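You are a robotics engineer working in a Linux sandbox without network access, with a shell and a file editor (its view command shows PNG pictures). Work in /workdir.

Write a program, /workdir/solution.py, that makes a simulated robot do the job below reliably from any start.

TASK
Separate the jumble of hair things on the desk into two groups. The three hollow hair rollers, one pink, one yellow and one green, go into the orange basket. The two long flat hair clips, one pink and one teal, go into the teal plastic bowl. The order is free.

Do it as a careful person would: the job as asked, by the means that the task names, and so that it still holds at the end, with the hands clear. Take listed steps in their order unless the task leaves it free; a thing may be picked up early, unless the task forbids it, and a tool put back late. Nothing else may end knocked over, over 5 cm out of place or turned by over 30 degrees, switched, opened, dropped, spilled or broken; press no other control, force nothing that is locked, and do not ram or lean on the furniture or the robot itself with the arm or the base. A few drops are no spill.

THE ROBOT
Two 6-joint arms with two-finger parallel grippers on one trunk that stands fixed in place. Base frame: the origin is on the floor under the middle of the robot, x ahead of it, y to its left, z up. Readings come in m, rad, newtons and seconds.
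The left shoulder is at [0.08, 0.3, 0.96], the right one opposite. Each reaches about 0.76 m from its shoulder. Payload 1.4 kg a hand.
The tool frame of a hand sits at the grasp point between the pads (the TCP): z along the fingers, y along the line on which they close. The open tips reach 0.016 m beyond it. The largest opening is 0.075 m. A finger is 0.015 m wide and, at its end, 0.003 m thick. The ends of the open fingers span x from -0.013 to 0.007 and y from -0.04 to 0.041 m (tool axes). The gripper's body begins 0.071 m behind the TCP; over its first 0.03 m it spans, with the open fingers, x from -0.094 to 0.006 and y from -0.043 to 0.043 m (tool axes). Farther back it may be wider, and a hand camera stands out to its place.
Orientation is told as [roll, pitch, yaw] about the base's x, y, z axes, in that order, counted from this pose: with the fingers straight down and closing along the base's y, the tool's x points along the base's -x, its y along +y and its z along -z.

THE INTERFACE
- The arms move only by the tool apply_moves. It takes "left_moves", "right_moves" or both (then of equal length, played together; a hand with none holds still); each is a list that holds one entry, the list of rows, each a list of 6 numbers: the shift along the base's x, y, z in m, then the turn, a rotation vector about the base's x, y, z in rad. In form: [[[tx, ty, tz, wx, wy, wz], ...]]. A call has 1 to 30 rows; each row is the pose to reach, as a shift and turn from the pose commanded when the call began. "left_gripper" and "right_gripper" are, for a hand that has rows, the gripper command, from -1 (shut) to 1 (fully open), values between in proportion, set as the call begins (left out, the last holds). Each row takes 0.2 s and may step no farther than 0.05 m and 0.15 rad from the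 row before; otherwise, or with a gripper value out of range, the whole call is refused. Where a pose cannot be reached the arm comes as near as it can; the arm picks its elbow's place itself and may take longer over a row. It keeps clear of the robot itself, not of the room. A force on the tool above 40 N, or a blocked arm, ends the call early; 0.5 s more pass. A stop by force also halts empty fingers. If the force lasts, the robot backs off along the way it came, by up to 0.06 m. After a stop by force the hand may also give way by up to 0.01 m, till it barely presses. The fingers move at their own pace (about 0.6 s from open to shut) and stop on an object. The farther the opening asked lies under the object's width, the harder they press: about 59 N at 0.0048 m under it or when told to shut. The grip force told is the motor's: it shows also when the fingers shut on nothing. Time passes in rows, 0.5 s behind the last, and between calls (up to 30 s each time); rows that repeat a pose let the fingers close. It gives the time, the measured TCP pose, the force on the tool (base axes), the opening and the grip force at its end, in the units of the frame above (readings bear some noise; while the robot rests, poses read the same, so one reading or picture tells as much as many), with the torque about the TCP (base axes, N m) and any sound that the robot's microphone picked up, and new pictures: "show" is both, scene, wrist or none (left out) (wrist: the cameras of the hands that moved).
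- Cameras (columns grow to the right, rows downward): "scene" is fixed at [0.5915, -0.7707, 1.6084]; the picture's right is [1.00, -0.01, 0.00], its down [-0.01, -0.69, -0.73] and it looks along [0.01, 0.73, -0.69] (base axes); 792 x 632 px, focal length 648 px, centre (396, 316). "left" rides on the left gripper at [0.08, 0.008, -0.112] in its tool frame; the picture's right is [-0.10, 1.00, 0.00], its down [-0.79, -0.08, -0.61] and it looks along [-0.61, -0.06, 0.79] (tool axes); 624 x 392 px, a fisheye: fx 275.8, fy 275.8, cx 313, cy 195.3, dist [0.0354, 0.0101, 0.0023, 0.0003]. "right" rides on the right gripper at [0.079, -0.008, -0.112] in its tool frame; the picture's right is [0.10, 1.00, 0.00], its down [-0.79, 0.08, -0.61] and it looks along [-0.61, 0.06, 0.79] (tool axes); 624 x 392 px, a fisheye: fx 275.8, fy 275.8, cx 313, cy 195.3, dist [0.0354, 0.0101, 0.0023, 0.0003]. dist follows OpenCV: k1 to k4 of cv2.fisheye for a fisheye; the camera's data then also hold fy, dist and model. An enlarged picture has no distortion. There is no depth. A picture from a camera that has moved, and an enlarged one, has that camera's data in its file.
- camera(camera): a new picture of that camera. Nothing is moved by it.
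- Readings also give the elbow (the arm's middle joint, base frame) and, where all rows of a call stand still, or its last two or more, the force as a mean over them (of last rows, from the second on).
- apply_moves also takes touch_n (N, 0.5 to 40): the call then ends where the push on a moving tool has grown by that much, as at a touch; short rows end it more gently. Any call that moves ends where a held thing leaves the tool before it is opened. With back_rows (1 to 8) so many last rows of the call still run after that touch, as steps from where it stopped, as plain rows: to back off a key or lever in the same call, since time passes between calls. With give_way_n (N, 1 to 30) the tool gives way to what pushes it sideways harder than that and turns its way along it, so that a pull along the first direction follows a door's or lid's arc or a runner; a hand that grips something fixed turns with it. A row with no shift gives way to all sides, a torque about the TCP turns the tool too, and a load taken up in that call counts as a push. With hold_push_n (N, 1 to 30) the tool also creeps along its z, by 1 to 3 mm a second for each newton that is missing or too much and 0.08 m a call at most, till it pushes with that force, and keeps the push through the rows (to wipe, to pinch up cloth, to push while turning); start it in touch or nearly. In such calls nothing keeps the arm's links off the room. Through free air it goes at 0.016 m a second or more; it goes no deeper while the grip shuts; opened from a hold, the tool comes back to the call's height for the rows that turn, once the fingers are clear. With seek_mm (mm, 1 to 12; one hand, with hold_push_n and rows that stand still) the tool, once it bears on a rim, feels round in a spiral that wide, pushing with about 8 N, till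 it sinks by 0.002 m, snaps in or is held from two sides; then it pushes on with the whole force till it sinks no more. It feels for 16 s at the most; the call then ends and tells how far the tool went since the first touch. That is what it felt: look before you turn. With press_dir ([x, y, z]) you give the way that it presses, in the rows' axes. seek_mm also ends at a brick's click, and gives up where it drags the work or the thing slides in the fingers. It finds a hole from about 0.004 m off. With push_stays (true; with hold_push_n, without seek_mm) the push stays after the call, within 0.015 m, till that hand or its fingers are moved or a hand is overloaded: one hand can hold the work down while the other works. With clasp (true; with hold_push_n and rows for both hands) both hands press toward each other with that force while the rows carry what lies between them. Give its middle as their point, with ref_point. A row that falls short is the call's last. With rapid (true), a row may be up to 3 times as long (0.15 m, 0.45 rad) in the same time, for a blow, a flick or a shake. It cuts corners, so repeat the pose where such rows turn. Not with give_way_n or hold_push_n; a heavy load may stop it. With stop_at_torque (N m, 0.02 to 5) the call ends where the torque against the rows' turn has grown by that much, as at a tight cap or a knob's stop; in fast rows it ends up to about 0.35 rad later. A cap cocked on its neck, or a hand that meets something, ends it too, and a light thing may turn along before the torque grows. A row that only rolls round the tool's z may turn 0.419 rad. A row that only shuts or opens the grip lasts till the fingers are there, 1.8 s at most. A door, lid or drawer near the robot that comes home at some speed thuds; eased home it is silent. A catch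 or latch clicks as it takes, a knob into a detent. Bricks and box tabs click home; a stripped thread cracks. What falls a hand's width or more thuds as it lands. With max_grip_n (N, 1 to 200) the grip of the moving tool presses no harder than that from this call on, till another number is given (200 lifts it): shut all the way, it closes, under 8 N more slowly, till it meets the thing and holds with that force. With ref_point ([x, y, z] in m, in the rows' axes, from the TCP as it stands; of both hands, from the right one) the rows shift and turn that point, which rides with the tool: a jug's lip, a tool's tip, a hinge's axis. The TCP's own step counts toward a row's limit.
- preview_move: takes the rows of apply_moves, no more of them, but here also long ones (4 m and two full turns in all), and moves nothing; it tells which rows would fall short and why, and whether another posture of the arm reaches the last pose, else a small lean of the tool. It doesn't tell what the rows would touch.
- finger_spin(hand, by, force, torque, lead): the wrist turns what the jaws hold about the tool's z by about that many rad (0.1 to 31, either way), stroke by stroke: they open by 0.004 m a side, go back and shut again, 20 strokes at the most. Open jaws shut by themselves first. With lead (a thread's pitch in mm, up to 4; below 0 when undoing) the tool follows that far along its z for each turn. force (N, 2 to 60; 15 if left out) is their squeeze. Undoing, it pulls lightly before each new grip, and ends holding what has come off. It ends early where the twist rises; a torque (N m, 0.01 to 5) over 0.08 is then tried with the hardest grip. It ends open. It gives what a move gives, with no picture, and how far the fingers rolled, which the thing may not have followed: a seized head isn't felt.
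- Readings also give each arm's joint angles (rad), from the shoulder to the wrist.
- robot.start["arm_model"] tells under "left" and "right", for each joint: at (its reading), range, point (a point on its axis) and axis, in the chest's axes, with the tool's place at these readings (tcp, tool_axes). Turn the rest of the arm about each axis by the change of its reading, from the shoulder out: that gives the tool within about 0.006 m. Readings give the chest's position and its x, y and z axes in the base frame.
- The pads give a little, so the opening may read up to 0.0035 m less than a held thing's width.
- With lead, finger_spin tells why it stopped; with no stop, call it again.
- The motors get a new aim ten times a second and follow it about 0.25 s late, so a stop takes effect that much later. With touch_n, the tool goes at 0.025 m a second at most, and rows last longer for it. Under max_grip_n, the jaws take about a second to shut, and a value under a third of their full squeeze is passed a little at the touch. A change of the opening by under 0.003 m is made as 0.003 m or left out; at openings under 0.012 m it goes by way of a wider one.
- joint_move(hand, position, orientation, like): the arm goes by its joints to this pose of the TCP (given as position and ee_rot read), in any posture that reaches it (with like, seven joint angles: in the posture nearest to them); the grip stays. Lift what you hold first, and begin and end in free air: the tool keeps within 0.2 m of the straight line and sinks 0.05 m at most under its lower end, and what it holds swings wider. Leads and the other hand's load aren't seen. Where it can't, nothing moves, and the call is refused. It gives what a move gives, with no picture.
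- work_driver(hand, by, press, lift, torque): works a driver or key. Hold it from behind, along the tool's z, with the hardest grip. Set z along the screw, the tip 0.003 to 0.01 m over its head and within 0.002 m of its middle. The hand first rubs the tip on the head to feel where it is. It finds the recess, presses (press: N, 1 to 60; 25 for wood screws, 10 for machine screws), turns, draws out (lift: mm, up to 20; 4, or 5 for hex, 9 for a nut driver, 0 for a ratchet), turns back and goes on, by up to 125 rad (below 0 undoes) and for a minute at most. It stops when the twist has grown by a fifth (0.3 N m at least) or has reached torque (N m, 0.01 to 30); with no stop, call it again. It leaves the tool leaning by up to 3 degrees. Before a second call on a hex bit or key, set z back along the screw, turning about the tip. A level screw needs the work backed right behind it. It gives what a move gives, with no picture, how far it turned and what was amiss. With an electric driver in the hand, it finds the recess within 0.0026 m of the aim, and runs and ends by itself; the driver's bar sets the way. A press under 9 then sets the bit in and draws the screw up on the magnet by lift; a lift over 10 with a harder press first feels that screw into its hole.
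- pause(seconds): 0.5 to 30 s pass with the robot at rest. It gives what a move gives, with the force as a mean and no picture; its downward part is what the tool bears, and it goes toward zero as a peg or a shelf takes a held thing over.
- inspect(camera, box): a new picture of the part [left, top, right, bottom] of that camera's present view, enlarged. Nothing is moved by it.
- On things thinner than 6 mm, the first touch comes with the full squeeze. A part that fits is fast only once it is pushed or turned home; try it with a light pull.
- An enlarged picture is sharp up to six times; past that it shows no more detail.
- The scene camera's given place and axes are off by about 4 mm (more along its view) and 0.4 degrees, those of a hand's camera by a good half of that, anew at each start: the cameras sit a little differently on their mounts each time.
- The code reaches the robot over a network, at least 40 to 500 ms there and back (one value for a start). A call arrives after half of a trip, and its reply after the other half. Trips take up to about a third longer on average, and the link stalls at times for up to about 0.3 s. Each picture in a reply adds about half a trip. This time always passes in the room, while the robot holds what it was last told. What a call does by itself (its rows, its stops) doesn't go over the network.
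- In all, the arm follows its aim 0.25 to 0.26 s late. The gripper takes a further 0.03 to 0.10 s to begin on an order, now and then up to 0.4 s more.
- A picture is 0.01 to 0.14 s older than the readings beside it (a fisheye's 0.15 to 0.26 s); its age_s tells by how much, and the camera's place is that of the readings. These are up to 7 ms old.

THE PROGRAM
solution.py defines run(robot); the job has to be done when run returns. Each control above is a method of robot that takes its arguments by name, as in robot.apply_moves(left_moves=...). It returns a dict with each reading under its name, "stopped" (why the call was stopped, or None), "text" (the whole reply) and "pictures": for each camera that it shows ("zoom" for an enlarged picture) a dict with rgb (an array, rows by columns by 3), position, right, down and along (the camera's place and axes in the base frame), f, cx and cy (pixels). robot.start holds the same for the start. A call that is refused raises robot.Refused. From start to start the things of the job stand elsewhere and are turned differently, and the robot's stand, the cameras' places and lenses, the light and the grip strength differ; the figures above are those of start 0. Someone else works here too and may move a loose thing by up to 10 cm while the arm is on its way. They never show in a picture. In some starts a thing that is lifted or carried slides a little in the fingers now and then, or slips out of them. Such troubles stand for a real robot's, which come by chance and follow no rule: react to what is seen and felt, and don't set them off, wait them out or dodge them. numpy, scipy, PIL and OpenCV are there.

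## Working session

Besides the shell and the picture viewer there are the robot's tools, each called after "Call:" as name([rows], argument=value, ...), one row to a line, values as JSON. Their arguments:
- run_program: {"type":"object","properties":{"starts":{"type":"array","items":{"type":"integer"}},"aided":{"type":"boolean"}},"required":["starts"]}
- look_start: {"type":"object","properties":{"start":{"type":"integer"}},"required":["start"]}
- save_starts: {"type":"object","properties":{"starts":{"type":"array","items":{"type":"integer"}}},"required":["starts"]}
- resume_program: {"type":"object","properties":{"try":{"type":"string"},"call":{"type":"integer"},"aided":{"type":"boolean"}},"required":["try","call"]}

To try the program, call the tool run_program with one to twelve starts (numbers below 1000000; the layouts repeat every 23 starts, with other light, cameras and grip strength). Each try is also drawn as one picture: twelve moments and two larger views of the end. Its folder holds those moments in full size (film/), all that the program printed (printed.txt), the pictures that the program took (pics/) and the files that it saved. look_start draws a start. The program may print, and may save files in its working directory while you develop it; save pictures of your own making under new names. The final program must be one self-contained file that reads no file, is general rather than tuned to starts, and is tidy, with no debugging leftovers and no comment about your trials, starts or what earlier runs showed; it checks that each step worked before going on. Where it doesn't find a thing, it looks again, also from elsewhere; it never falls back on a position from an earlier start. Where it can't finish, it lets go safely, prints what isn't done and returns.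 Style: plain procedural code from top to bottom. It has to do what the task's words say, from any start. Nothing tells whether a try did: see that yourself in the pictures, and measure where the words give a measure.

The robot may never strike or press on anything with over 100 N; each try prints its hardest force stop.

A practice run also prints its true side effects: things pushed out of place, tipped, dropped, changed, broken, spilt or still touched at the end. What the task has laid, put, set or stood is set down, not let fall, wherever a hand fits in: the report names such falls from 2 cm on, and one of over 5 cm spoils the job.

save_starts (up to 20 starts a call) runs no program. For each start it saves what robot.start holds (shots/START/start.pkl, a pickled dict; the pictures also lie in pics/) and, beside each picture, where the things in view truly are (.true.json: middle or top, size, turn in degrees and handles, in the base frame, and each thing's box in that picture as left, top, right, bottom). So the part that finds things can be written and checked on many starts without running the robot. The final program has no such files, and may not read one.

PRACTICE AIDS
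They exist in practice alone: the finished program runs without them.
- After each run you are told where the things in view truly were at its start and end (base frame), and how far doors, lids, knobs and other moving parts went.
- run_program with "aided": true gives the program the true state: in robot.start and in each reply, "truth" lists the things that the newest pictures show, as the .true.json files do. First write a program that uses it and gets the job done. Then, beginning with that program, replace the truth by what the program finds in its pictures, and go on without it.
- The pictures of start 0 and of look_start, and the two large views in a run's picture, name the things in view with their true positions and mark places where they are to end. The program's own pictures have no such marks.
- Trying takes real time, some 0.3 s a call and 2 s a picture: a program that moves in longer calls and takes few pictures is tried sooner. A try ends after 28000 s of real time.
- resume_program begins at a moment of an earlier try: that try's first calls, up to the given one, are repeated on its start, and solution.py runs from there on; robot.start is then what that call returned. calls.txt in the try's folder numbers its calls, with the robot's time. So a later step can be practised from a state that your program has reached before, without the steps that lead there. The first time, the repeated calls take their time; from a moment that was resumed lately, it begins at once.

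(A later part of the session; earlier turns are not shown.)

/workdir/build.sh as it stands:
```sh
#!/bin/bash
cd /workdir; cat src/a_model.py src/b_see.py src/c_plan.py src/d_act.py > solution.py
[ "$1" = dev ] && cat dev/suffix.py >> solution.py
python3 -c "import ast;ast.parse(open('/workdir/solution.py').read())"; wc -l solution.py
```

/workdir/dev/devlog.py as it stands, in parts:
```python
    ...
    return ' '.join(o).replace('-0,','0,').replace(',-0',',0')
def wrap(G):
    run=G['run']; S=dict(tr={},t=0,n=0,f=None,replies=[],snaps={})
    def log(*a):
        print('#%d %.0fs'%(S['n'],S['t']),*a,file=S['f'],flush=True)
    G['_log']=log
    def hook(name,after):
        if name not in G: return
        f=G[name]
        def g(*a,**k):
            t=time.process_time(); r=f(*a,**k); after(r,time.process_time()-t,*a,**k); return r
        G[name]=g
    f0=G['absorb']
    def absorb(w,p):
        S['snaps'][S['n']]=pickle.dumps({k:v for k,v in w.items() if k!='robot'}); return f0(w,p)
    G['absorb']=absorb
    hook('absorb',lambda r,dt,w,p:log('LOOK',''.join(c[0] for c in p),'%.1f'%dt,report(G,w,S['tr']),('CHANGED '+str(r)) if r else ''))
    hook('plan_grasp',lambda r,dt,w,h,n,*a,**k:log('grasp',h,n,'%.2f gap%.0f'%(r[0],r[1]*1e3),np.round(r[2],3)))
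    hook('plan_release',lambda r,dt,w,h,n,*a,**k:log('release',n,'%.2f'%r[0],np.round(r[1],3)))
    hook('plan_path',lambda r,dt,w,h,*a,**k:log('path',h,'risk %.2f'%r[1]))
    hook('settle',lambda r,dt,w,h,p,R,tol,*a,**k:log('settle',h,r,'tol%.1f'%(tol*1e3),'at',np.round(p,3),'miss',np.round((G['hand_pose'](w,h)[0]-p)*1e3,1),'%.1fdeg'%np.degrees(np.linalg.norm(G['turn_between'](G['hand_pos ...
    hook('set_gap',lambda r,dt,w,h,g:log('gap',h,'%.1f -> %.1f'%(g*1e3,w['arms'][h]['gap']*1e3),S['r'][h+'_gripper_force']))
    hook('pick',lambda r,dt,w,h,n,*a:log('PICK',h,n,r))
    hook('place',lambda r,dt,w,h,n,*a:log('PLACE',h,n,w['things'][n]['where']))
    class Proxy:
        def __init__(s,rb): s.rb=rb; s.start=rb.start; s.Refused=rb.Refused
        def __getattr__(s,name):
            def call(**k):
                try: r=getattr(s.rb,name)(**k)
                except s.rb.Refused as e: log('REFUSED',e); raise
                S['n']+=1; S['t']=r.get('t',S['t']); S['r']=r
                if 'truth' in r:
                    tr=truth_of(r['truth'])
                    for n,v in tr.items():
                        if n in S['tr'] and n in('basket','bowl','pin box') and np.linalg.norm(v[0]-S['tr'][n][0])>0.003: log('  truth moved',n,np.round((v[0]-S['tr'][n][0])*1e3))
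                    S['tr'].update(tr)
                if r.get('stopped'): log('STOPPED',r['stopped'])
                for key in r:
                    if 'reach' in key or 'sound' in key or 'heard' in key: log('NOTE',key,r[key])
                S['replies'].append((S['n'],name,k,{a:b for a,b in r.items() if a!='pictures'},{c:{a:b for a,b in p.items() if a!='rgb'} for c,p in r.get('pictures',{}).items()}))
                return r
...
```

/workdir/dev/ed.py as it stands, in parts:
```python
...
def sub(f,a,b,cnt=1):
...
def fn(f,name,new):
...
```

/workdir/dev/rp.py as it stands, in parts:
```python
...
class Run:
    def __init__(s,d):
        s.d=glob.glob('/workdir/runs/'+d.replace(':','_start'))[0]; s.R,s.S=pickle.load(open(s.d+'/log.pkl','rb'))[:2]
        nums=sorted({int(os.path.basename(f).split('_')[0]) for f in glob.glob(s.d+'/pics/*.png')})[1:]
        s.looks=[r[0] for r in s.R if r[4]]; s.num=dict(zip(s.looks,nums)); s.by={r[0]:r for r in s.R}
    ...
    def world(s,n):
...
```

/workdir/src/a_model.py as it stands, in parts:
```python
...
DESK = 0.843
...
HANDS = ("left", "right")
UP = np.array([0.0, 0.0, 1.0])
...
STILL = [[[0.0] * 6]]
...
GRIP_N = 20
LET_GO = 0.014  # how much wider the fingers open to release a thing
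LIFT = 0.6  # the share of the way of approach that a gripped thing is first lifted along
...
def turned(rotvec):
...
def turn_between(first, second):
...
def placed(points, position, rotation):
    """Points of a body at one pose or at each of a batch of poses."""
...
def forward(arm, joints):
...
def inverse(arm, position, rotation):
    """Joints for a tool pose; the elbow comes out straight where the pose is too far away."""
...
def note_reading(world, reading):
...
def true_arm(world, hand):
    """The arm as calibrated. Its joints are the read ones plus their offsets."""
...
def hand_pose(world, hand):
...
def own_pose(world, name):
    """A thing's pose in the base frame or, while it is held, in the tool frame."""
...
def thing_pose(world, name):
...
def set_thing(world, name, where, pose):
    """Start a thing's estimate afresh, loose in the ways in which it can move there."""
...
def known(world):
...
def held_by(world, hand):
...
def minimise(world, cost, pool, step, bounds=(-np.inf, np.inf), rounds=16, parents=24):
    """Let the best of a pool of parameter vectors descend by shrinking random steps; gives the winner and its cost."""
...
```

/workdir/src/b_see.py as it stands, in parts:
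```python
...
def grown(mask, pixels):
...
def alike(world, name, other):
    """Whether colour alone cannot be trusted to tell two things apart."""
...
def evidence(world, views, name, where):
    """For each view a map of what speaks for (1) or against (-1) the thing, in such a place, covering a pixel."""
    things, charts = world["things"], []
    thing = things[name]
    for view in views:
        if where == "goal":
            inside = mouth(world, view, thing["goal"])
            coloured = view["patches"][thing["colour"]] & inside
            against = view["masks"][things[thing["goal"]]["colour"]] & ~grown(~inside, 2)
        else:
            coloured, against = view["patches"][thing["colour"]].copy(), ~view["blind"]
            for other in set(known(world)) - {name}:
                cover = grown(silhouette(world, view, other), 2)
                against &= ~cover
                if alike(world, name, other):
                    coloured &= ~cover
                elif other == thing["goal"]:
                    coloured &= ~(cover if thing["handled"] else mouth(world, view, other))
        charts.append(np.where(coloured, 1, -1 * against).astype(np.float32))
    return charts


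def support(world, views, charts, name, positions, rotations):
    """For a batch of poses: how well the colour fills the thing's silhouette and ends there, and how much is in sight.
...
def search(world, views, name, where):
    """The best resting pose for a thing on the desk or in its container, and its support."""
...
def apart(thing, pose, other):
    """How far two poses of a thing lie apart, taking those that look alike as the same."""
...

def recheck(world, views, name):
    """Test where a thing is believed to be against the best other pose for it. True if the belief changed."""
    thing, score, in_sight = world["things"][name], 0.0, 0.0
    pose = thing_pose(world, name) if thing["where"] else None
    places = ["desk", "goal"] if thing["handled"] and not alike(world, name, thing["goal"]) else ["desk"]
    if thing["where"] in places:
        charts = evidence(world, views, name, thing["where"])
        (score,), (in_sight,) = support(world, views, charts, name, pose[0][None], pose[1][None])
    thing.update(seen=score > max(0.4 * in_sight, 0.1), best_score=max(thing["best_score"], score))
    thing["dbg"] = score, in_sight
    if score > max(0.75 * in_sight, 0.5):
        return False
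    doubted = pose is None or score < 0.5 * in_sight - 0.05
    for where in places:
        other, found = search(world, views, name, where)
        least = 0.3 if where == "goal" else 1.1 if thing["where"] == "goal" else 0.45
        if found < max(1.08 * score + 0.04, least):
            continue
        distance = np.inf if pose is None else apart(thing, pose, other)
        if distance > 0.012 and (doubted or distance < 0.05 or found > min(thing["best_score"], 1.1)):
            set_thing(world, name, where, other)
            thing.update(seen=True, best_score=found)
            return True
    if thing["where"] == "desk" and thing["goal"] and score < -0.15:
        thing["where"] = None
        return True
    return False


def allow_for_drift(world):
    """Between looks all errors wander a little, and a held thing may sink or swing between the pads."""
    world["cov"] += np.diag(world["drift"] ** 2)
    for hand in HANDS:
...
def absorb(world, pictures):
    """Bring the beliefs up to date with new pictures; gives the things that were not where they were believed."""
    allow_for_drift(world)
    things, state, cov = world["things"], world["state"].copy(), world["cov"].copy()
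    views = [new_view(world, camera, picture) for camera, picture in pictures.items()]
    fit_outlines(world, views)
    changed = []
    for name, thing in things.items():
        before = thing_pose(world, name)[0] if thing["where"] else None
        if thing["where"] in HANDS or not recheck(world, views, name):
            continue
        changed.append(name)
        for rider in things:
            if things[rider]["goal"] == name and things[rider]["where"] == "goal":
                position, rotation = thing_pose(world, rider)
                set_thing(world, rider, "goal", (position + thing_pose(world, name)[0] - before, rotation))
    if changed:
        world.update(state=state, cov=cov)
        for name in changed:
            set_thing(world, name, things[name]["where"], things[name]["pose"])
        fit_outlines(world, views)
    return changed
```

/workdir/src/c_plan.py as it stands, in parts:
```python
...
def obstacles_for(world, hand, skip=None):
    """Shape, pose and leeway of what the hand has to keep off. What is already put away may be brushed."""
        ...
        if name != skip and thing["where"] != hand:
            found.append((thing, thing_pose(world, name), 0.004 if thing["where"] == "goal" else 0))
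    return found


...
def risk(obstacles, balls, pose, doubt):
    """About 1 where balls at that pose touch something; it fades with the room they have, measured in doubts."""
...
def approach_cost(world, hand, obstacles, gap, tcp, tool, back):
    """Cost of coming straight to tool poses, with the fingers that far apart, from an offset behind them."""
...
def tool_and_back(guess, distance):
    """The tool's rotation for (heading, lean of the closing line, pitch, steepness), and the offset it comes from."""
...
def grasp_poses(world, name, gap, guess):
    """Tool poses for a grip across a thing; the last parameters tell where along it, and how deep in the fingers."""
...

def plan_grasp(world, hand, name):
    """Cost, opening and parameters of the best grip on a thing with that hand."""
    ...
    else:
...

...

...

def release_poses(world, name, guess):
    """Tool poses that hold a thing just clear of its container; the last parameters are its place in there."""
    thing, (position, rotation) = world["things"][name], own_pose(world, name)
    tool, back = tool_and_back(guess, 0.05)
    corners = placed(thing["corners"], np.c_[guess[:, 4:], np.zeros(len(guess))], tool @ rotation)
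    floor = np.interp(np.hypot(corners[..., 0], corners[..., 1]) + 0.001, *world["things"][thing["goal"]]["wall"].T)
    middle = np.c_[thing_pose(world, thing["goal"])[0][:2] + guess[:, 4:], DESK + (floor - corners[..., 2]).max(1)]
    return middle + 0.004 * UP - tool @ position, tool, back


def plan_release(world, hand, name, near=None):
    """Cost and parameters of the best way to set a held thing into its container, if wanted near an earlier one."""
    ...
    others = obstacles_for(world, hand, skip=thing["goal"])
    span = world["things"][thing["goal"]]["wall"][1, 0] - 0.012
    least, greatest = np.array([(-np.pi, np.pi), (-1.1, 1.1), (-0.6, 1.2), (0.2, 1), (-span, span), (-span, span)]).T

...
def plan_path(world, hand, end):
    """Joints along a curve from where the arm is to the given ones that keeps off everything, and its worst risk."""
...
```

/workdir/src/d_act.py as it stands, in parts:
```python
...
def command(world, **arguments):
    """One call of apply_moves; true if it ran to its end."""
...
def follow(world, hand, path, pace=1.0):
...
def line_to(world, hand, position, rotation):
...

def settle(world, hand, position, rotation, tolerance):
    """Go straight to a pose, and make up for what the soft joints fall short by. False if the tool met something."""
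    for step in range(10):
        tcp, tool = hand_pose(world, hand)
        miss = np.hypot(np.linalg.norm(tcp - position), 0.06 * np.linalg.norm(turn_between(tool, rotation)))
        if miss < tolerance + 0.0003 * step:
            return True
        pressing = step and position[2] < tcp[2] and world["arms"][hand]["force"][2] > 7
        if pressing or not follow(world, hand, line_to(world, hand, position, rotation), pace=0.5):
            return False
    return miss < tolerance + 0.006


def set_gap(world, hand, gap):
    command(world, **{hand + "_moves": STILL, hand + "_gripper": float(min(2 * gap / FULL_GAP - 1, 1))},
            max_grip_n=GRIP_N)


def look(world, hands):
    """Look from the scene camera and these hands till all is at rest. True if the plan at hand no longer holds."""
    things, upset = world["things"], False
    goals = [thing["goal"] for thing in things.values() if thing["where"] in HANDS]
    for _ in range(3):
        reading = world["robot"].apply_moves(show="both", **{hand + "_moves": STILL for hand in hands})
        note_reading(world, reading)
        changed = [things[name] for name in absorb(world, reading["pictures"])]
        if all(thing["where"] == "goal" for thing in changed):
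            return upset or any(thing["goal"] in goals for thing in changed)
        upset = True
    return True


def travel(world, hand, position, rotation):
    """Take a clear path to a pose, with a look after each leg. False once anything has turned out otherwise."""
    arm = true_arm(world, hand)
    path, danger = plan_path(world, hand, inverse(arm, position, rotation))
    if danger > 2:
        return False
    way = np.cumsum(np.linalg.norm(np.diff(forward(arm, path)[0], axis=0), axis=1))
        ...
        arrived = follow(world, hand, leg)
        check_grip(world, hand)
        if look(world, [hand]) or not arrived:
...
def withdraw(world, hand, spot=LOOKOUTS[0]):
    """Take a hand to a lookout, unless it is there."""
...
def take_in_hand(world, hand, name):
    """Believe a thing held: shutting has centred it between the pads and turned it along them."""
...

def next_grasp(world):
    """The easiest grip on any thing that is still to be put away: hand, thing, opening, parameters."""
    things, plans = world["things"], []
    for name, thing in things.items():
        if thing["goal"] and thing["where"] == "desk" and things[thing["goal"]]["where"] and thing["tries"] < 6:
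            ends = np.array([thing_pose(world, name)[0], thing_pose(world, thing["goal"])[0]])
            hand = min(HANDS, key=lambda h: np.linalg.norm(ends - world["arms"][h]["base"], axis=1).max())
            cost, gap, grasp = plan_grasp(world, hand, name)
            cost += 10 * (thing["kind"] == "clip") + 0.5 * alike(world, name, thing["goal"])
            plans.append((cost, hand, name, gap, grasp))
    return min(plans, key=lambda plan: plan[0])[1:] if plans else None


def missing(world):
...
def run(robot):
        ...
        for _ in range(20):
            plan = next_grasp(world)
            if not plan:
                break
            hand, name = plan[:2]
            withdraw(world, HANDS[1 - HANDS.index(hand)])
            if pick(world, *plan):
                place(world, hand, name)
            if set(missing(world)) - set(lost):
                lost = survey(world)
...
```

```bash
cd /workdir; cat > dev/lg.py <<'EOF'
import sys,re,glob
# lg.py RUN from to keys [events]
f=glob.glob('/workdir/runs/'+sys.argv[1].replace(':','_start')+'/log.txt')[0]; a,b=int(sys.argv[2]),int(sys.argv[3]); keys=sys.argv[4].split(',')
for l in open(f):
    m=re.match(r'#(\d+)',l)
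    if not m: print(l,end=''); continue
    if not a<=int(m[1])<=b: continue
    if ' grasp ' in l and not any(k==l.split()[4][0]+l.split()[5][0] for k in keys): continue
    if 'LOOK' in l: l=' '.join(t for t in l.split() if not re.match(r'\w\w(@\w)?:',t) or t[:2] in keys)
    l=re.sub(r'-?\d\.\d+e[+-]\d+',lambda m:'%g'%float(m[0]),l)
    print(re.sub(r' +',' ',l.strip()).replace('settle ','st ').replace(' roller','R').replace(' clip','C').replace('right ','').replace('left ',''))
EOF
for s in 1 2 3 4; do echo == $s; grep -h "STOP\|NOTE\|moved\|END\|False\|REFU" runs/007_start$s/log.txt | cut -c1-150; grep CHANGED runs/007_start$s/log.txt | sed 's/ .*CHANGED//' | tr '\n' ' '; echo; done
```

```text
== 1
#65 154s PICK left yellow roller False
#94 223s PICK right pink clip False
#107 243s settle right False tol1.5 at [ 0.511 -0.248  0.861] miss [3.5 0.2 2.4] 0.8deg F [3.4, 0.4, 7.9]
#144 323s settle right False tol3.0 at [ 0.604 -0.327  0.881] miss [ 4.7 -1.1  3.6] 1.2deg F [-1.8, 0.3, 7.2]
#145 324s   truth moved bowl [4. 3. 0.]
#146 326s   truth moved bowl [-21.   3.   0.]
#149 332s END real 680s cpu 88s
#0 ['basket', 'bowl', 'pin box', 'pink roller', 'green roller', 'yellow roller', 'pink clip', 'teal clip'] #2 ['teal clip'] #32 ['pink roller'] #39 ['teal clip'] #44 ['teal clip'] #49 ['teal clip'] #62 ['green roller'] #64 ['teal clip'] #93 ['teal clip'] #124 ['pink clip'] #149 ['pink clip'] 
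== 2
#12 36s PICK left green roller False
#65 140s settle left False tol3.0 at [0.575 0.016 0.903] miss [10.8 -2.4 19.3] 3.5deg F [0.4, 2.5, 8.4]
#66 141s STOPPED stopped in row 1 (left hand): the force on the tool passed its limit at 40 N (the readings are from after the stop); the commanded po
#160 330s   truth moved bowl [2. 3. 0.]
#164 337s END real 714s cpu 101s
#0 ['basket', 'bowl', 'pin box', 'pink roller', 'yellow roller', 'pink clip'] #2 ['bowl', 'pink roller', 'green roller', 'pink clip', 'teal clip'] #8 ['teal clip'] #11 ['teal clip'] #37 ['green roller'] #39 ['green roller'] #54 ['green roller'] #70 ['pink roller', 'green roller'] #115 ['teal clip'] #126 ['pink clip'] #128 ['pink clip'] #138 ['pink clip'] #140 ['pink clip'] #142 ['pink clip'] #146 ['pink clip'] 
== 3
#135 280s settle right False tol3.0 at [ 0.569 -0.339  0.88 ] miss [ 1.9 -0.2  6. ] 0.8deg F [2.2, 1.7, 10.8]
#137 283s   truth moved bowl [-4.  2.  0.]
#140 288s END real 611s cpu 82s
#0 ['basket', 'bowl', 'pin box', 'pink roller', 'green roller', 'yellow roller', 'pink clip'] #2 ['bowl', 'pink roller', 'pink clip', 'teal clip'] #31 ['green roller'] #43 ['green roller'] #56 ['pink roller', 'green roller'] #74 ['green roller'] #76 ['green roller'] #114 ['pink clip'] #116 ['pink clip'] #125 ['pink clip'] 
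== 4
#142 268s   truth moved bowl [-5. -2.  0.]
#151 291s END real 658s cpu 95s
#0 ['basket', 'bowl', 'pin box', 'pink roller', 'green roller', 'yellow roller', 'pink clip', 'teal clip'] #29 ['pink roller'] #54 ['green roller'] #56 ['green roller'] #72 ['green roller'] #76 ['green roller'] #80 ['green roller'] #115 ['green roller'] #119 ['pink clip'] #127 ['pink clip'] #129 ['pink clip'] #131 ['pink clip'] #133 ['pink clip'] #135 ['pink clip'] #141 ['pink clip'] #145 ['pink clip'] #147 ['pink clip'] #149 ['green roller'] 
```

```bash
cd /workdir && python3 dev/lg.py 007:2 30 72 BA,pr,gr,yr | grep -v "grasp\|path"; echo; python3 dev/lg.py 007:4 108 151 BO,pc,tc | grep -v "grasp\|path"
```

```text
#30 77s st True tol5.0 at [ 0.55 -0.002 0.91 ] miss [ 0.5 0.6 -0.6] 0.2deg F [-5.0, 2.1, -2.6]
#31 78s LOOK sl 1.8 BA:6,-8,-2[1.2/1.3] pr:7,-11,2[1.7/2.4] gr@H:10,-11,0/t4(2) yr:7,-13,0[0.7/0.7]
#32 81s st True tol3.0 at [ 0.55 -0.001 0.895] miss [-0. -0.6 3.1] 0.2deg F [6.1, -3.4, -0.8]
#33 82s gap 50.5 -> 50.5 0.0
#34 84s st True tol15.0 at [ 0.55 -0.001 0.945] miss [ 1.9 -1.3 1.1] 0.8deg F [-0.8, 0.7, -2.0]
#34 84s PLACE greenR goal
#35 87s gap 52.0 -> 50.5 0.0
#37 90s LOOK sl 1.9 BA:7,-8,-2[1.2/1.3] pr:6,-11,2[1.1/1.4] gr@G:13,-40,-15/t90(0)[0.2/0.8] yr:7,-13,0[0.6/0.7] CHANGED ['greenR']
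#39 95s LOOK sl 1.2 BA:7,-8,-2[1.1/1.3] pr:7,-13,2[1.0/1.2] gr@G:6,-9,-4[-0.1/0.5] yr:7,-13,0[0.7/0.7] CHANGED ['greenR']
#43 101s st True tol5.0 at [0.637 0.152 0.918] miss [ 0.4 -0.1 0.3] 0.2deg F [4.9, 0.0, 0.4]
#44 102s LOOK sl 1.6 BA:7,-8,-2[1.1/1.3] pr:6,-15,2[0.8/1.1] gr@G:6,-9,-4[0.4/0.9] yr:7,-13,0[0.7/0.7]
#46 106s st True tol3.0 at [0.641 0.142 0.893] miss [-0.2 -0.5 2.2] 0.3deg F [-1.5, 0.8, 0.8]
#47 108s gap 0.0 -> 35.0 16.6
#49 111s st True tol15.0 at [0.635 0.154 0.926] miss [0.4 2.9 2.3] 0.4deg F [-8.5, -0.8, -3.5]
#50 112s LOOK sl 1.0 BA:7,-7,-2[1.1/1.2] pr@H:5,-13,2 gr@G:6,-9,-4[0.4/0.9] yr:7,-13,0[0.7/0.7]
#50 112s PICK pinkR True
#50 112s release pinkR 0.44 [-1.1 0.054 0.734 0.381 -0.003 0.048]
#52 117s LOOK sl 1.3 BA:7,-8,-2[1.2/1.3] pr@H:3,-13,0/t10(11) gr@G:6,-9,-4[0.2/0.3] yr:7,-13,0[0.7/0.7]
#54 122s LOOK sl 2.1 BA:7,-8,-2[1.0/1.1] pr@H:4,-11,-1/t11(11) gr@G:2,-37,-15/t90(0)[0.6/1.2] yr:7,-13,0[0.6/0.7] CHANGED ['greenR']
#54 122s release pinkR 0.42 [-0.9 0.064 0.799 0.34 -0.021 0.041]
#56 128s LOOK sl 0.8 BA:7,-8,-2[1.2/1.3] pr@H:7,-12,-1/t8(7) gr@G:2,-37,-15/t90(0)[0.0/0.0] yr:7,-13,0[0.7/0.7]
#56 128s release pinkR 0.42 [-0.94 0.064 0.791 0.34 -0.021 0.041]
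#63 137s st True tol5.0 at [0.571 0.022 0.916] miss [ 1.5 -1.2 6. ] 0.8deg F [1.8, 0.3, 7.8]
#64 138s LOOK sl 0.8 BA:7,-8,-2[1.1/1.3] pr@H:9,-12,-2/t8(6) gr@G:0,-35,-16/t90(3)[-0.0/0.0] yr:7,-13,0[0.7/0.7]
#65 140s st False tol3.0 at [0.575 0.016 0.903] miss [10.8 -2.4 19.3] 3.5deg F [0.4, 2.5, 8.4]
#66 141s STOPPED stopped in row 1 (hand): the force on the tool passed its limit at 40 N (the readings are from after the stop); the commanded pose is now the measured one
#66 141s gap 49.0 -> 49.0 0.0
#67 142s st True tol15.0 at [0.559 0.035 0.946] miss [ -1.1 -0.7 -11.3] 1.8deg F [6.6, -2.6, 0.2]
#67 142s PLACE pinkR goal
#68 145s gap 60.0 -> 60.0 0.1
#70 148s LOOK sl 1.8 BA:7,-8,-2[1.3/1.4] pr@G:6,-10,-4[-0.1/0.6] gr@G:8,-10,-4[-0.0/0.3] yr:7,-13,-1[0.7/0.7] CHANGED ['pinkR', 'greenR']
#72 153s LOOK sl 1.6 BA:6,-8,-2[1.4/1.5] pr@G:6,-10,-4[0.6/0.7] gr@G:8,-10,-4[0.6/0.7] yr:7,-13,0[0.7/0.7]

#108 194s LOOK sr 1.8 BO:-3,3,-1/1[0.6/0.9] pc@H:-2,3,-3/1/t14(18) tc:-1,2,2/-3[1.4/1.9]
#109 197s st True tol3.0 at [ 0.564 -0.301 0.871] miss [-0. -0.4 -1. ] 0.4deg F [-12.4, 1.8, -0.6]
#110 198s gap 26.6 -> 26.6 0.1
#112 201s st True tol15.0 at [ 0.554 -0.303 0.921] miss [-0.6 0.1 2.6] 0.4deg F [-3.6, 0.1, -1.8]
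#112 201s PLACE pinkC goal
#113 202s gap 33.0 -> 33.6 0.1
#115 205s LOOK sr 1.9 BO:-3,4,0/0[1.3/1.5] pc@G:-3,2,4/1/t13(12)[1.3/2.3] tc:-1,2,2/-2[0.6/0.7] CHANGED ['greenR']
#117 210s LOOK sr 1.8 BO:-3,4,0/0[0.9/1.1] pc@G:-3,2,4/1/t13(12)[1.1/2.0] tc:-2,3,2/-1[0.9/1.3]
#118 214s st True tol5.0 at [ 0.566 -0.147 0.889] miss [-1.1 -0.8 -0.6] 0.6deg F [-10.9, -2.0, -1.5]
#119 215s LOOK sr 1.6 BO:-3,4,0/0[0.8/0.9] pc@G:-3,9,-15/3/t0(12)[0.9/1.3] tc:-2,3,2/-0[0.8/1.3] CHANGED ['pinkC']
#121 218s st True tol1.5 at [ 0.569 -0.146 0.863] miss [0.3 1.2 0.3] 0.5deg F [2.6, -0.1, 1.8]
#122 220s gap 0.0 -> 11.5 17.5
#124 222s st True tol15.0 at [ 0.564 -0.147 0.898] miss [0.6 0.2 1.5] 0.2deg F [-7.6, -0.6, -3.8]
#125 223s LOOK sr 0.4 BO:-3,4,0/0[0.8/0.9] pc@G:-3,9,-15/3/t0(12)[1.1/1.2] tc@H:-3,3,1/1/t10(2)
#125 223s PICK tealC True
#125 223s release tealC 0.83 [-1.08 0.217 0.253 0.409 0.002 -0.001]
#127 227s LOOK sr 1.6 BO:-3,4,0/-0[1.0/1.3] pc@G:-8,4,0/180/t1(12)[0.8/1.5] tc@H:-2,2,0/1/t20(12) CHANGED ['pinkC']
#127 227s release tealC 1.39 [ 1.271 -0.264 0.401 0.885 -0.01 0.003]
#129 236s LOOK sr 2.3 BO:-3,3,0/-0[1.1/1.3] pc@G:-5,6,-2/5/t90(12)[0.7/2.5] tc@H:-4,4,0/2/t28(32) CHANGED ['pinkC']
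#129 236s release tealC 1.26 [ 0.224 0.112 0.463 0.202 0.008 -0.019]
#131 242s LOOK sr 1.7 BO:-3,3,0/-0[0.9/1.1] pc@G:-4,3,6/3/t0(12)[0.9/1.2] tc@H:-3,4,-2/2/t42(41) CHANGED ['pinkC']
#131 242s release tealC 1.37 [-0.095 -0.027 0.525 0.329 0.004 -0.023]
#133 248s LOOK sr 1.4 BO:-4,3,0/0[0.9/1.1] pc@G:12,5,-10/-1/t7(12)[0.4/0.8] tc@H:-5,5,1/1/t33(32) CHANGED ['pinkC']
#133 248s release tealC 1.02 [ 0.653 -0.177 0.352 0.227 0.01 -0.007]
#135 254s LOOK sr 1.8 BO:-4,4,0/0[1.0/1.2] pc@G:-4,5,-1/1/t7(12)[0.4/1.8] tc@H:-3,5,-3/2/t39(40) CHANGED ['pinkC']
#135 254s release tealC 1.28 [ 0.233 0.137 0.469 0.287 0.006 -0.017]
#137 259s LOOK sr 0.6 BO:-4,3,0/0[1.0/1.1] pc@G:-4,5,-1/1/t7(12)[1.2/1.6] tc@H:-4,3,-2/1/t39(38)
#139 261s LOOK sr 1.3 BO:-4,2,0/0[0.7/0.9] pc@G:-4,6,0/2/t7(13)[-0.1/0.3] tc@H:-4,3,1/1/t29(26)
#139 261s release tealC 1.26 [ 0.163 0.154 0.463 0.284 0.006 -0.019]
#140 264s st True tol5.0 at [ 0.595 -0.32 0.902] miss [-2.1 -1. -0.2] 0.6deg F [-12.4, 2.5, -1.9]
#141 265s LOOK sr 1.7 BO:-4,2,0/0[0.6/0.8] pc@G:22,16,-14/9/t1(13)[0.3/0.6] tc@H:-5,3,2/1/t29(25) CHANGED ['pinkC']
#142 268s truth moved bowl [-5. -2. 0.]
#143 269s st True tol15.0 at [ 0.584 -0.326 0.935] miss [0.4 0.3 4.9] 0.7deg F [6.2, -0.8, 1.0]
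#143 269s release tealC 1.04 [ 0.08 0.003 0.402 0.215 0.005 -0.015]
#145 272s LOOK sr 1.7 BO:-3,3,0/1[0.5/0.7] pc@G:-3,10,-13/0/t2(13)[-0.1/0.6] tc@H:-5,5,-1/1/t42(41) CHANGED ['pinkC']
#145 272s release tealC 0.86 [-0.845 0.215 0.259 0.351 0.003 -0. ]
#147 278s LOOK sr 1.5 BO:-4,3,0/0[0.6/0.8] pc@G:-2,3,-7/-2/t9(13)[-0.1/0.4] tc@H:-4,4,-1/0/t32(26) CHANGED ['pinkC']
#147 278s PLACE tealC right
#149 283s LOOK srl 2.9 BO:-4,4,0/0[1.6/2.0] pc@G:-2,3,-7/-2/t9(13)[0.6/2.1] tc@H:-1,7,-1/1/t26(25) CHANGED ['greenR']
#150 287s LOOK srl 2.9 BO:-4,4,0/0[1.6/2.1] pc@G:-2,3,-7/-2/t9(13)[0.6/2.1] tc@H:0,6,-2/1/t26(25)
#151 291s LOOK srl 2.7 BO:-4,4,0/-0[1.6/2.0] pc@G:-2,3,-7/-2/t9(13)[0.7/2.1] tc@H:0,6,-2/1/t26(25)
#151 291s END real 658s cpu 95s
```

```bash
cd /workdir && python3 dev/ev.py 007:2 green_roller goal 37s 37l 54s 54l && cp dev/m1.png dev/m2.png && python3 dev/ev.py 007:4 pink_clip goal 115s 115r 137r 119s && python3 -c "
import cv2,numpy as np
cv2.imwrite('dev/m1.png',np.vstack([cv2.imread('dev/m2.png'),cv2.imread('dev/m1.png')]))"
```

```text
37s (array([0.]), array([0.]))
37l (array([0.14424112]), array([0.83938124]))
54s (array([0.11771975]), array([0.42846518]))
54l (array([0.49849992]), array([0.79983873]))
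115s (array([0.93190964]), array([1.2456876]))
115r (array([0.44817285]), array([1.01426225]))
137r (array([0.17640374]), array([0.29468533]))
119s (array([0.90791111]), array([1.28367009]))
```

View /workdir/dev/m1.png

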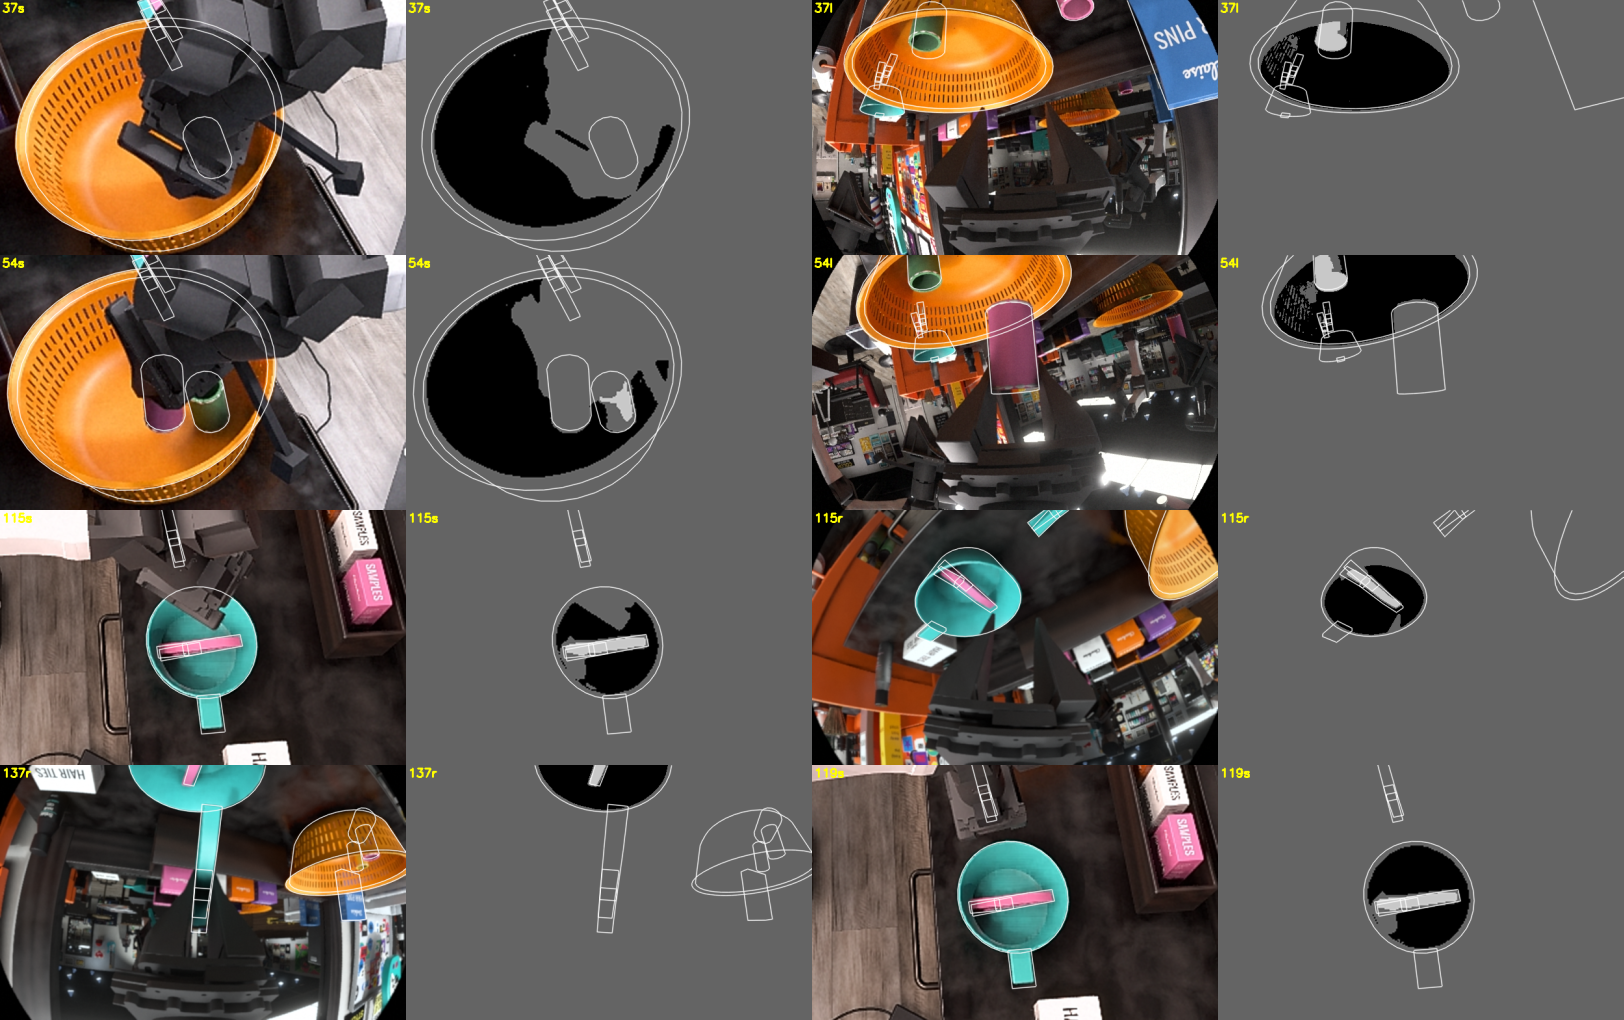

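```bash
cd /workdir && python3 - <<'EOF'
import sys; sys.path.insert(0,'/workdir/dev')
from ed import *
fn('b_see.py','recheck','''
def recheck(world, views, name):
    """Test where a thing is believed to be against the best other pose for it. True if the belief changed."""
    thing, score, in_sight = world["things"][name], 0.0, 0.0
    pose = thing_pose(world, name) if thing["where"] else None
    places = ["desk", "goal"] if thing["handled"] and not alike(world, name, thing["goal"]) else ["desk"]
    if thing["where"] in places:
        charts = evidence(world, views, name, thing["where"])
        (score,), (in_sight,) = support(world, views, charts, name, pose[0][None], pose[1][None])
    thing.update(seen=score > max(0.3 * in_sight, 0.1), best_score=max(thing["best_score"], score))
    thing["dbg"] = score, in_sight
    put_away = thing["where"] == "goal"
    if score > (0.05 if put_away else max(0.75 * in_sight, 0.5)):
        return False
    doubted = pose is None or score < (-0.08 if put_away else 0.5 * in_sight - 0.05)
    for where in places if doubted else ["desk"]:
        other, found = search(world, views, name, where)
        if put_away and where == "desk":
            needed = 1.1
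        elif doubted:
            needed = 0.45 if where == "desk" else 0.3
        else:
            needed = min(thing["best_score"], 1.1 + 2 * score)
        if found > max(1.08 * score + 0.04, needed) and (pose is None or apart(thing, pose, other) > 0.012):
            set_thing(world, name, where, other)
            thing.update(seen=True, best_score=found)
            return True
    if thing["where"] == "desk" and thing["goal"] and score < -0.15:
        thing["where"] = None
        return True
    return False
''')
sub('b_see.py','''against = view["masks"][things[thing["goal"]]["colour"]] & ~grown(~inside, 2)''','''against = view["masks"][things[thing["goal"]]["colour"]] & ~grown(coloured | ~inside, 2)''')
sub('b_see.py','''    """Bring the beliefs up to date with new pictures; gives the things that were not where they were believed."""''','''    """Bring the beliefs up to date with new pictures; gives the things whose belief had to be replaced."""''')
fn('c_plan.py','plan_grasp','''
def best_plan(world, poses, cost, least, greatest, earlier):
    """The cheapest parameters with their poses. An earlier plan is only touched up, as long as it stays good."""
    span, value = greatest - least + 1e-9, np.inf
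    if earlier and np.all((earlier["guess"] >= least) & (earlier["guess"] <= greatest)):
        guess, value = minimise(world, lambda g: cost(g) + 300 * (((g - earlier["guess"]) / span) ** 2).sum(1),
                                earlier["guess"][None], span / 60, (least, greatest), rounds=5)
    if not earlier or value > earlier["cost"] + 0.6:
        pool = world["random"].uniform(least, greatest, (2000, len(span)))
        guess, value = minimise(world, cost, pool, span / 10, (least, greatest), rounds=30, parents=48)
    tcp, tool, back = (part[0] for part in poses(guess[None]))
    return dict(cost=value, guess=guess, tcp=tcp, tool=tool, back=back)


def plan_grasp(world, hand, name, earlier=None):
    """The best grip on a thing with that hand, and the opening for it."""
    thing, (position, rotation) = world["things"][name], thing_pose(world, name)
    everything, others = obstacles_for(world, hand), obstacles_for(world, hand, skip=name)
    # Lean, pitch, steepness, place along the thing, depth: least, greatest, best, and the miss that costs 1.
    if rotation[2, 0] > 0.7:
        ranges = [(-0.3, 0.3, 0, 0.25), (-0.3, 1.3, 0.66, 0.9), (0.25, 1, 0.6, 2),
                  (0, 0.023, 0.017, 0.02), (-0.008, 0.006, 0.001, 0.014)]
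    elif thing["kind"] == "roller":
        ranges = [(-1.1, 1.1, 0, 2), (-0.5, 1, 0.2, 1.2), (0.25, 1, 0.5, 2),
                  (-0.02, 0.02, 0, 0.025), (-0.008, 0.004, 0.001, 0.014)]
    else:
        ranges = [(-0.7, 0.7, 0, 0.45), (-0.5, 1, 0.05, 0.9), (0.25, 1, 0.5, 2),
                  (-0.032, 0.036, 0.012, 0.03), (0, 0, 0, 1)]
    least, greatest, best, miss = np.array([(-np.pi, np.pi, 0, 20)] + ranges).T

    def poses(guess):
        return grasp_poses(world, name, gap, guess)

    def cost(guess):
        tcp, tool, back = poses(guess)
        return (approach_cost(world, hand, everything, gap, tcp, tool, back) + (((guess - best) / miss) ** 2).sum(1)
                + risk(others, thing["balls"], (position + LIFT * back, rotation), 0.002))

    plans, gaps = [], thing["width"] + np.array([0.016, 0.03] if thing["kind"] == "roller" else [0.014, 0.02])
    for gap in [earlier["gap"]] if earlier else gaps:
        plans.append(dict(best_plan(world, poses, cost, least, greatest, earlier), gap=gap))
    return min(plans, key=lambda plan: plan["cost"])
''')
fn('c_plan.py','release_poses','''
def release_poses(world, name, guess):
    """Tool poses that hold a thing in its container; the last parameters tell where, and how far from resting."""
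    thing, (position, rotation) = world["things"][name], own_pose(world, name)
    tool, back = tool_and_back(guess, 0.05)
    corners = placed(thing["corners"], guess[:, 4:] * [1, 1, -1], tool @ rotation)
    floor = np.interp(np.hypot(corners[..., 0], corners[..., 1]) + 0.001, *world["things"][thing["goal"]]["wall"].T)
    middle = np.c_[thing_pose(world, thing["goal"])[0][:2] + guess[:, 4:6], DESK + (floor - corners[..., 2]).max(1)]
    return middle - tool @ position, tool, back
''')
fn('c_plan.py','plan_release','''
def plan_release(world, hand, name, earlier=None):
    """The best way to set a held thing into its container: low, steady, and with room for the hand."""
    thing, (position, rotation), gap = world["things"][name], own_pose(world, name), world["arms"][hand]["gap"] + LET_GO
    everything, others = obstacles_for(world, hand), obstacles_for(world, hand, skip=thing["goal"])
    span = world["things"][thing["goal"]]["wall"][1, 0] - 0.012
    least, greatest = np.array([(-np.pi, np.pi), (-1.1, 1.1), (-0.6, 1.2), (0.3, 1),
                                (-span, span), (-span, span), (0.004, 0.03)]).T

    def poses(guess):
        return release_poses(world, name, guess)

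    def cost(guess):
        tcp, tool, back = poses(guess)
        middle, axes = tcp + tool @ position, tool @ rotation
        fall = middle[:, 2] - DESK - thing["width"] / 2
        if thing["kind"] == "roller":
            tilt = np.arccos(np.minimum(np.abs(axes[:, 2, 0]), 1))
            fall -= (0.0315 - thing["width"] / 2) * np.exp(-(tilt / 0.3) ** 4)
        return (30 * fall + (fall / 0.045) ** 4 + risk(others, thing["balls"], (middle, axes), 0.003)
                + approach_cost(world, hand, everything, gap, tcp, tool, back))

    return best_plan(world, poses, cost, least, greatest, earlier)
''')
sub('c_plan.py','0.004 if thing["where"] == "goal" else 0','0.002 if thing["where"] == "goal" else 0')
fn('d_act.py','settle','''
def settle(world, hand, position, rotation, tolerance):
    """Go straight to a pose, and make up for what the soft joints fall short by. False if the tool met something."""
    for step in range(10):
        tcp, tool = hand_pose(world, hand)
        if step and position[2] < tcp[2] and world["arms"][hand]["force"][2] > 6:
            command(world, **{hand + "_moves": [[np.r_[tcp - position, 0, 0, 0].tolist()]]})
            return False
        miss = np.hypot(np.linalg.norm(tcp - position), 0.06 * np.linalg.norm(turn_between(tool, rotation)))
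        if miss < tolerance + 0.0003 * step:
            return True
        if not follow(world, hand, line_to(world, hand, position, rotation), pace=0.5):
            return False
    return miss < tolerance + 0.006


def back_off(world, hand, offset):
    """Leave the work by an offset. The joints' friction swallows the first bit of any rise, so that bit comes first."""
    rows = [np.r_[0.013 * UP + share * offset, 0, 0, 0].tolist() for share in np.linspace(0, 1, 6)]
    command(world, **{hand + "_moves": [rows]})
''')
fn('d_act.py','look','''
def look(world, hands):
    """Look from the scene camera and from these hands, and again while something may still be moving."""
    for _ in range(3):
        reading = world["robot"].apply_moves(show="both", **{hand + "_moves": STILL for hand in hands})
        note_reading(world, reading)
        for hand in HANDS:
            name = held_by(world, hand)
            if name and not grips(world, hand, name):
                world["things"][name]["where"] = None
        before = {name: thing_pose(world, name)[0] for name in known(world)}
        found = [name for name in absorb(world, reading["pictures"]) if world["things"][name]["where"] == "desk"]
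        if all(name in before and np.linalg.norm(thing_pose(world, name)[0] - before[name]) < 0.012 for name in found):
            return


def grips(world, hand, name):
    width = world["things"][name]["width"]
    return 0.4 * width < world["arms"][hand]["gap"] < width + 0.009
''')
fn('d_act.py','travel','''
def approach(world, hand, name, planner, plan=None):
    """Bring a hand to just before the planner's pose, looking and revising after each leg. Gives the plan, or None."""
    thing, close, setbacks = world["things"][name], False, 0
    where = thing["where"]
    for _ in range(16):
        if thing["where"] != where or setbacks > 2:
            break
        plan = planner(world, hand, name, plan)
        (position, rotation), tcp, tool, back = hand_pose(world, hand), plan["tcp"], plan["tool"], plan["back"]
        off = (np.linalg.norm(position - tcp - np.clip((position - tcp) @ back / (back @ back), 0, 1.3) * back)
               + 0.07 * np.linalg.norm(turn_between(rotation, tool)))
        if close and off < 0.014:
            return plan
        if close:
            back_off(world, hand, 0.5 * way_out)
        if abs(plan["gap"] - world["arms"][hand]["gap"]) > 0.004 and where == "desk":
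            set_gap(world, hand, plan["gap"])
        close, way_out = off < 0.018 and not close, back
        if close and not settle(world, hand, tcp + 0.4 * back, tool, 0.004):
            back_off(world, hand, 0.5 * back)
            close, plan, setbacks = False, None, setbacks + 1
        elif not close:
            setbacks += not go_one_leg(world, hand, tcp + back, tool)
        look(world, [hand])
    if close:
        back_off(world, hand, 0.5 * way_out)
    return None


def go_one_leg(world, hand, position, rotation):
    """Go the first stretch of a clear path to a pose. False if there is none, or if the arm was stopped."""
    arm = true_arm(world, hand)
    path, danger = plan_path(world, hand, inverse(arm, position, rotation))
    way = np.cumsum(np.linalg.norm(np.diff(forward(arm, path)[0], axis=0), axis=1))
    return danger < 2 and follow(world, hand, path[1:][way <= way[-1] / (way[-1] // 0.14 + 1)])
''')
fn('d_act.py','check_grip','')
fn('d_act.py','pick','''
def pick(world, hand, name, plan):
    """Grip a thing and lift it a little. Gives the grip's plan if the thing is held."""
    thing = world["things"][name]
    thing["tries"] += 1
    plan = approach(world, hand, name, plan_grasp, plan)
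    if not plan:
        return None
    settle(world, hand, plan["tcp"], plan["tool"], 0.0015 if thing["kind"] == "clip" else 0.003)
    set_gap(world, hand, 0)
    thing["handled"] = True
    if grips(world, hand, name):
        take_in_hand(world, hand, name)
        back_off(world, hand, LIFT * plan["back"])
    else:
        set_gap(world, hand, plan["gap"])
        back_off(world, hand, plan["back"])
    look(world, [hand])
    return plan if thing["where"] == hand else None
''')
fn('d_act.py','place','''
def come_to_rest(world, name, where):
    """Believe a thing let go: a roller ends on its foot if it was near upright, and otherwise on its side."""
    thing, (position, rotation) = world["things"][name], thing_pose(world, name)
    if thing["kind"] == "roller":
        axis = rotation[:, 0] * np.sign(rotation[2, 0])
        rotation = turned(np.arctan2(axis[1], axis[0]) * UP) @ thing["rests"][int(axis[2] < 0.93)]
        position = position + 0.03 * (rotation[:, 0] - axis)
        position[2] = DESK + 0.003 - (thing["corners"] @ rotation[2]).min()
    else:
        position = position - 0.005 * UP
    set_thing(world, name, where, (position, rotation))


def place(world, hand, name, grasp):
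    """Set a held thing into its container and back off; if that fails, it goes back to where it was taken."""
    plan, where = approach(world, hand, name, plan_release), "goal"
    if not plan and held_by(world, hand):
        approach(world, hand, name, lambda *_: grasp)
        plan, where = grasp, None
    if held_by(world, hand):
        settle(world, hand, plan["tcp"], plan["tool"], 0.003)
        come_to_rest(world, name, where)
        set_gap(world, hand, world["things"][name]["width"] + LET_GO)
        back_off(world, hand, plan["back"])
''')
fn('d_act.py','next_grasp','''
def next_grasp(world):
    """The easiest grip on any thing that is still to be put away: hand, thing and plan."""
    things, choices = world["things"], []
    for name, thing in things.items():
        if thing["goal"] and thing["where"] == "desk" and things[thing["goal"]]["where"] and thing["tries"] < 6:
            ends = np.array([thing_pose(world, name)[0], thing_pose(world, thing["goal"])[0]])
            hand = min(HANDS, key=lambda h: np.linalg.norm(ends - world["arms"][h]["base"], axis=1).max())
            plan = plan_grasp(world, hand, name)
            rank = plan["cost"] + 10 * (thing["kind"] == "clip") + 0.5 * alike(world, name, thing["goal"])
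            choices.append((rank, hand, name, plan))
    return min(choices, key=lambda choice: choice[0])[1:] if choices else None
''')
sub('d_act.py','''            plan = next_grasp(world)
            if not plan:
                break
            hand, name = plan[:2]
            withdraw(world, HANDS[1 - HANDS.index(hand)])
            if pick(world, *plan):
                place(world, hand, name)
''','''            choice = next_grasp(world)
            if not choice:
                break
            hand, name, plan = choice
            withdraw(world, HANDS[1 - HANDS.index(hand)])
            grasp = pick(world, hand, name, plan)
            if grasp:
                place(world, hand, name, grasp)
''')
sub('c_plan.py','''    return best_plan(world, poses, cost, least, greatest, earlier)
''','''    return dict(best_plan(world, poses, cost, least, greatest, earlier), gap=gap)
''')
sub('c_plan.py','''    thing, (position, rotation), gap = world["things"][name], own_pose(world, name), world["arms"][hand]["gap"] + LET_GO
''','''    thing, (position, rotation) = world["things"][name], own_pose(world, name)
''')
sub('c_plan.py','''    span = world["things"][thing["goal"]]["wall"][1, 0] - 0.012
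''','''    gap, span = thing["width"] + LET_GO, world["things"][thing["goal"]]["wall"][1, 0] - 0.012
''')
sub('a_model.py','LET_GO = 0.014  # how much wider the fingers open to release a thing','LET_GO = 0.012  # how much wider than a thing the fingers open to release it')
EOF
python3 - <<'EOF'
s=open('/workdir/dev/devlog.py').read()
s=s.replace("""log('grasp',h,n,'%.2f gap%.0f'%(r[0],r[1]*1e3),np.round(r[2],3))""","""log('grasp',h,n,'%.2f gap%.0f'%(r['cost'],r['gap']*1e3),np.round(r['guess'],3))""")
s=s.replace("""log('release',n,'%.2f'%r[0],np.round(r[1],3))""","""log('release',n,'%.2f'%r['cost'],np.round(r['guess'],3))""")
s=s.replace("log('PICK',h,n,r)","log('PICK',h,n,bool(r))").replace("def wrap(G):\n","def wrap(G):\n    np.set_printoptions(suppress=True)\n")
s=s.replace("""if n in S['tr'] and n in('basket','bowl','pin box') and np""","""if n in S['tr'] and 'w' in S and n in S['w']['things'] and S['w']['things'][n]['where'] not in('left','right') and np""").replace(">0.003: log(",">(0.003 if ' ' not in n else 0.008): log(")
s=s.replace("        S['snaps'][S['n']]=","        S['w']=w; S['snaps'][S['n']]=")
open('/workdir/dev/devlog.py','w').write(s)
EOF
cat > dev/sm.sh <<'EOF'
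#!/bin/bash
for d in /workdir/runs/$1_start*; do echo "== $(basename $d) looks $(grep -c LOOK $d/log.txt) $(cat $d/printed.txt | head -3)"; grep -h "STOP\|NOTE\|moved\|False\|REFU\|Error\|None$" $d/log.txt | cut -c1-130 | sed 's/  */ /g; s/truth moved/mv/; s/ at \[[^]]*\]//'; grep CHANGED $d/log.txt | tail -n +3 | sed "s/ .*CHANGED//; s/'//g; s/ roller/R/g; s/ clip/C/g" | tr '\n' ' '; echo; done
EOF
chmod +x dev/sm.sh; ./build.sh dev; python3 -m pyflakes solution.py 2>&1 | head
```

```text
1133 solution.py
python3.13: No module named pyflakes
```

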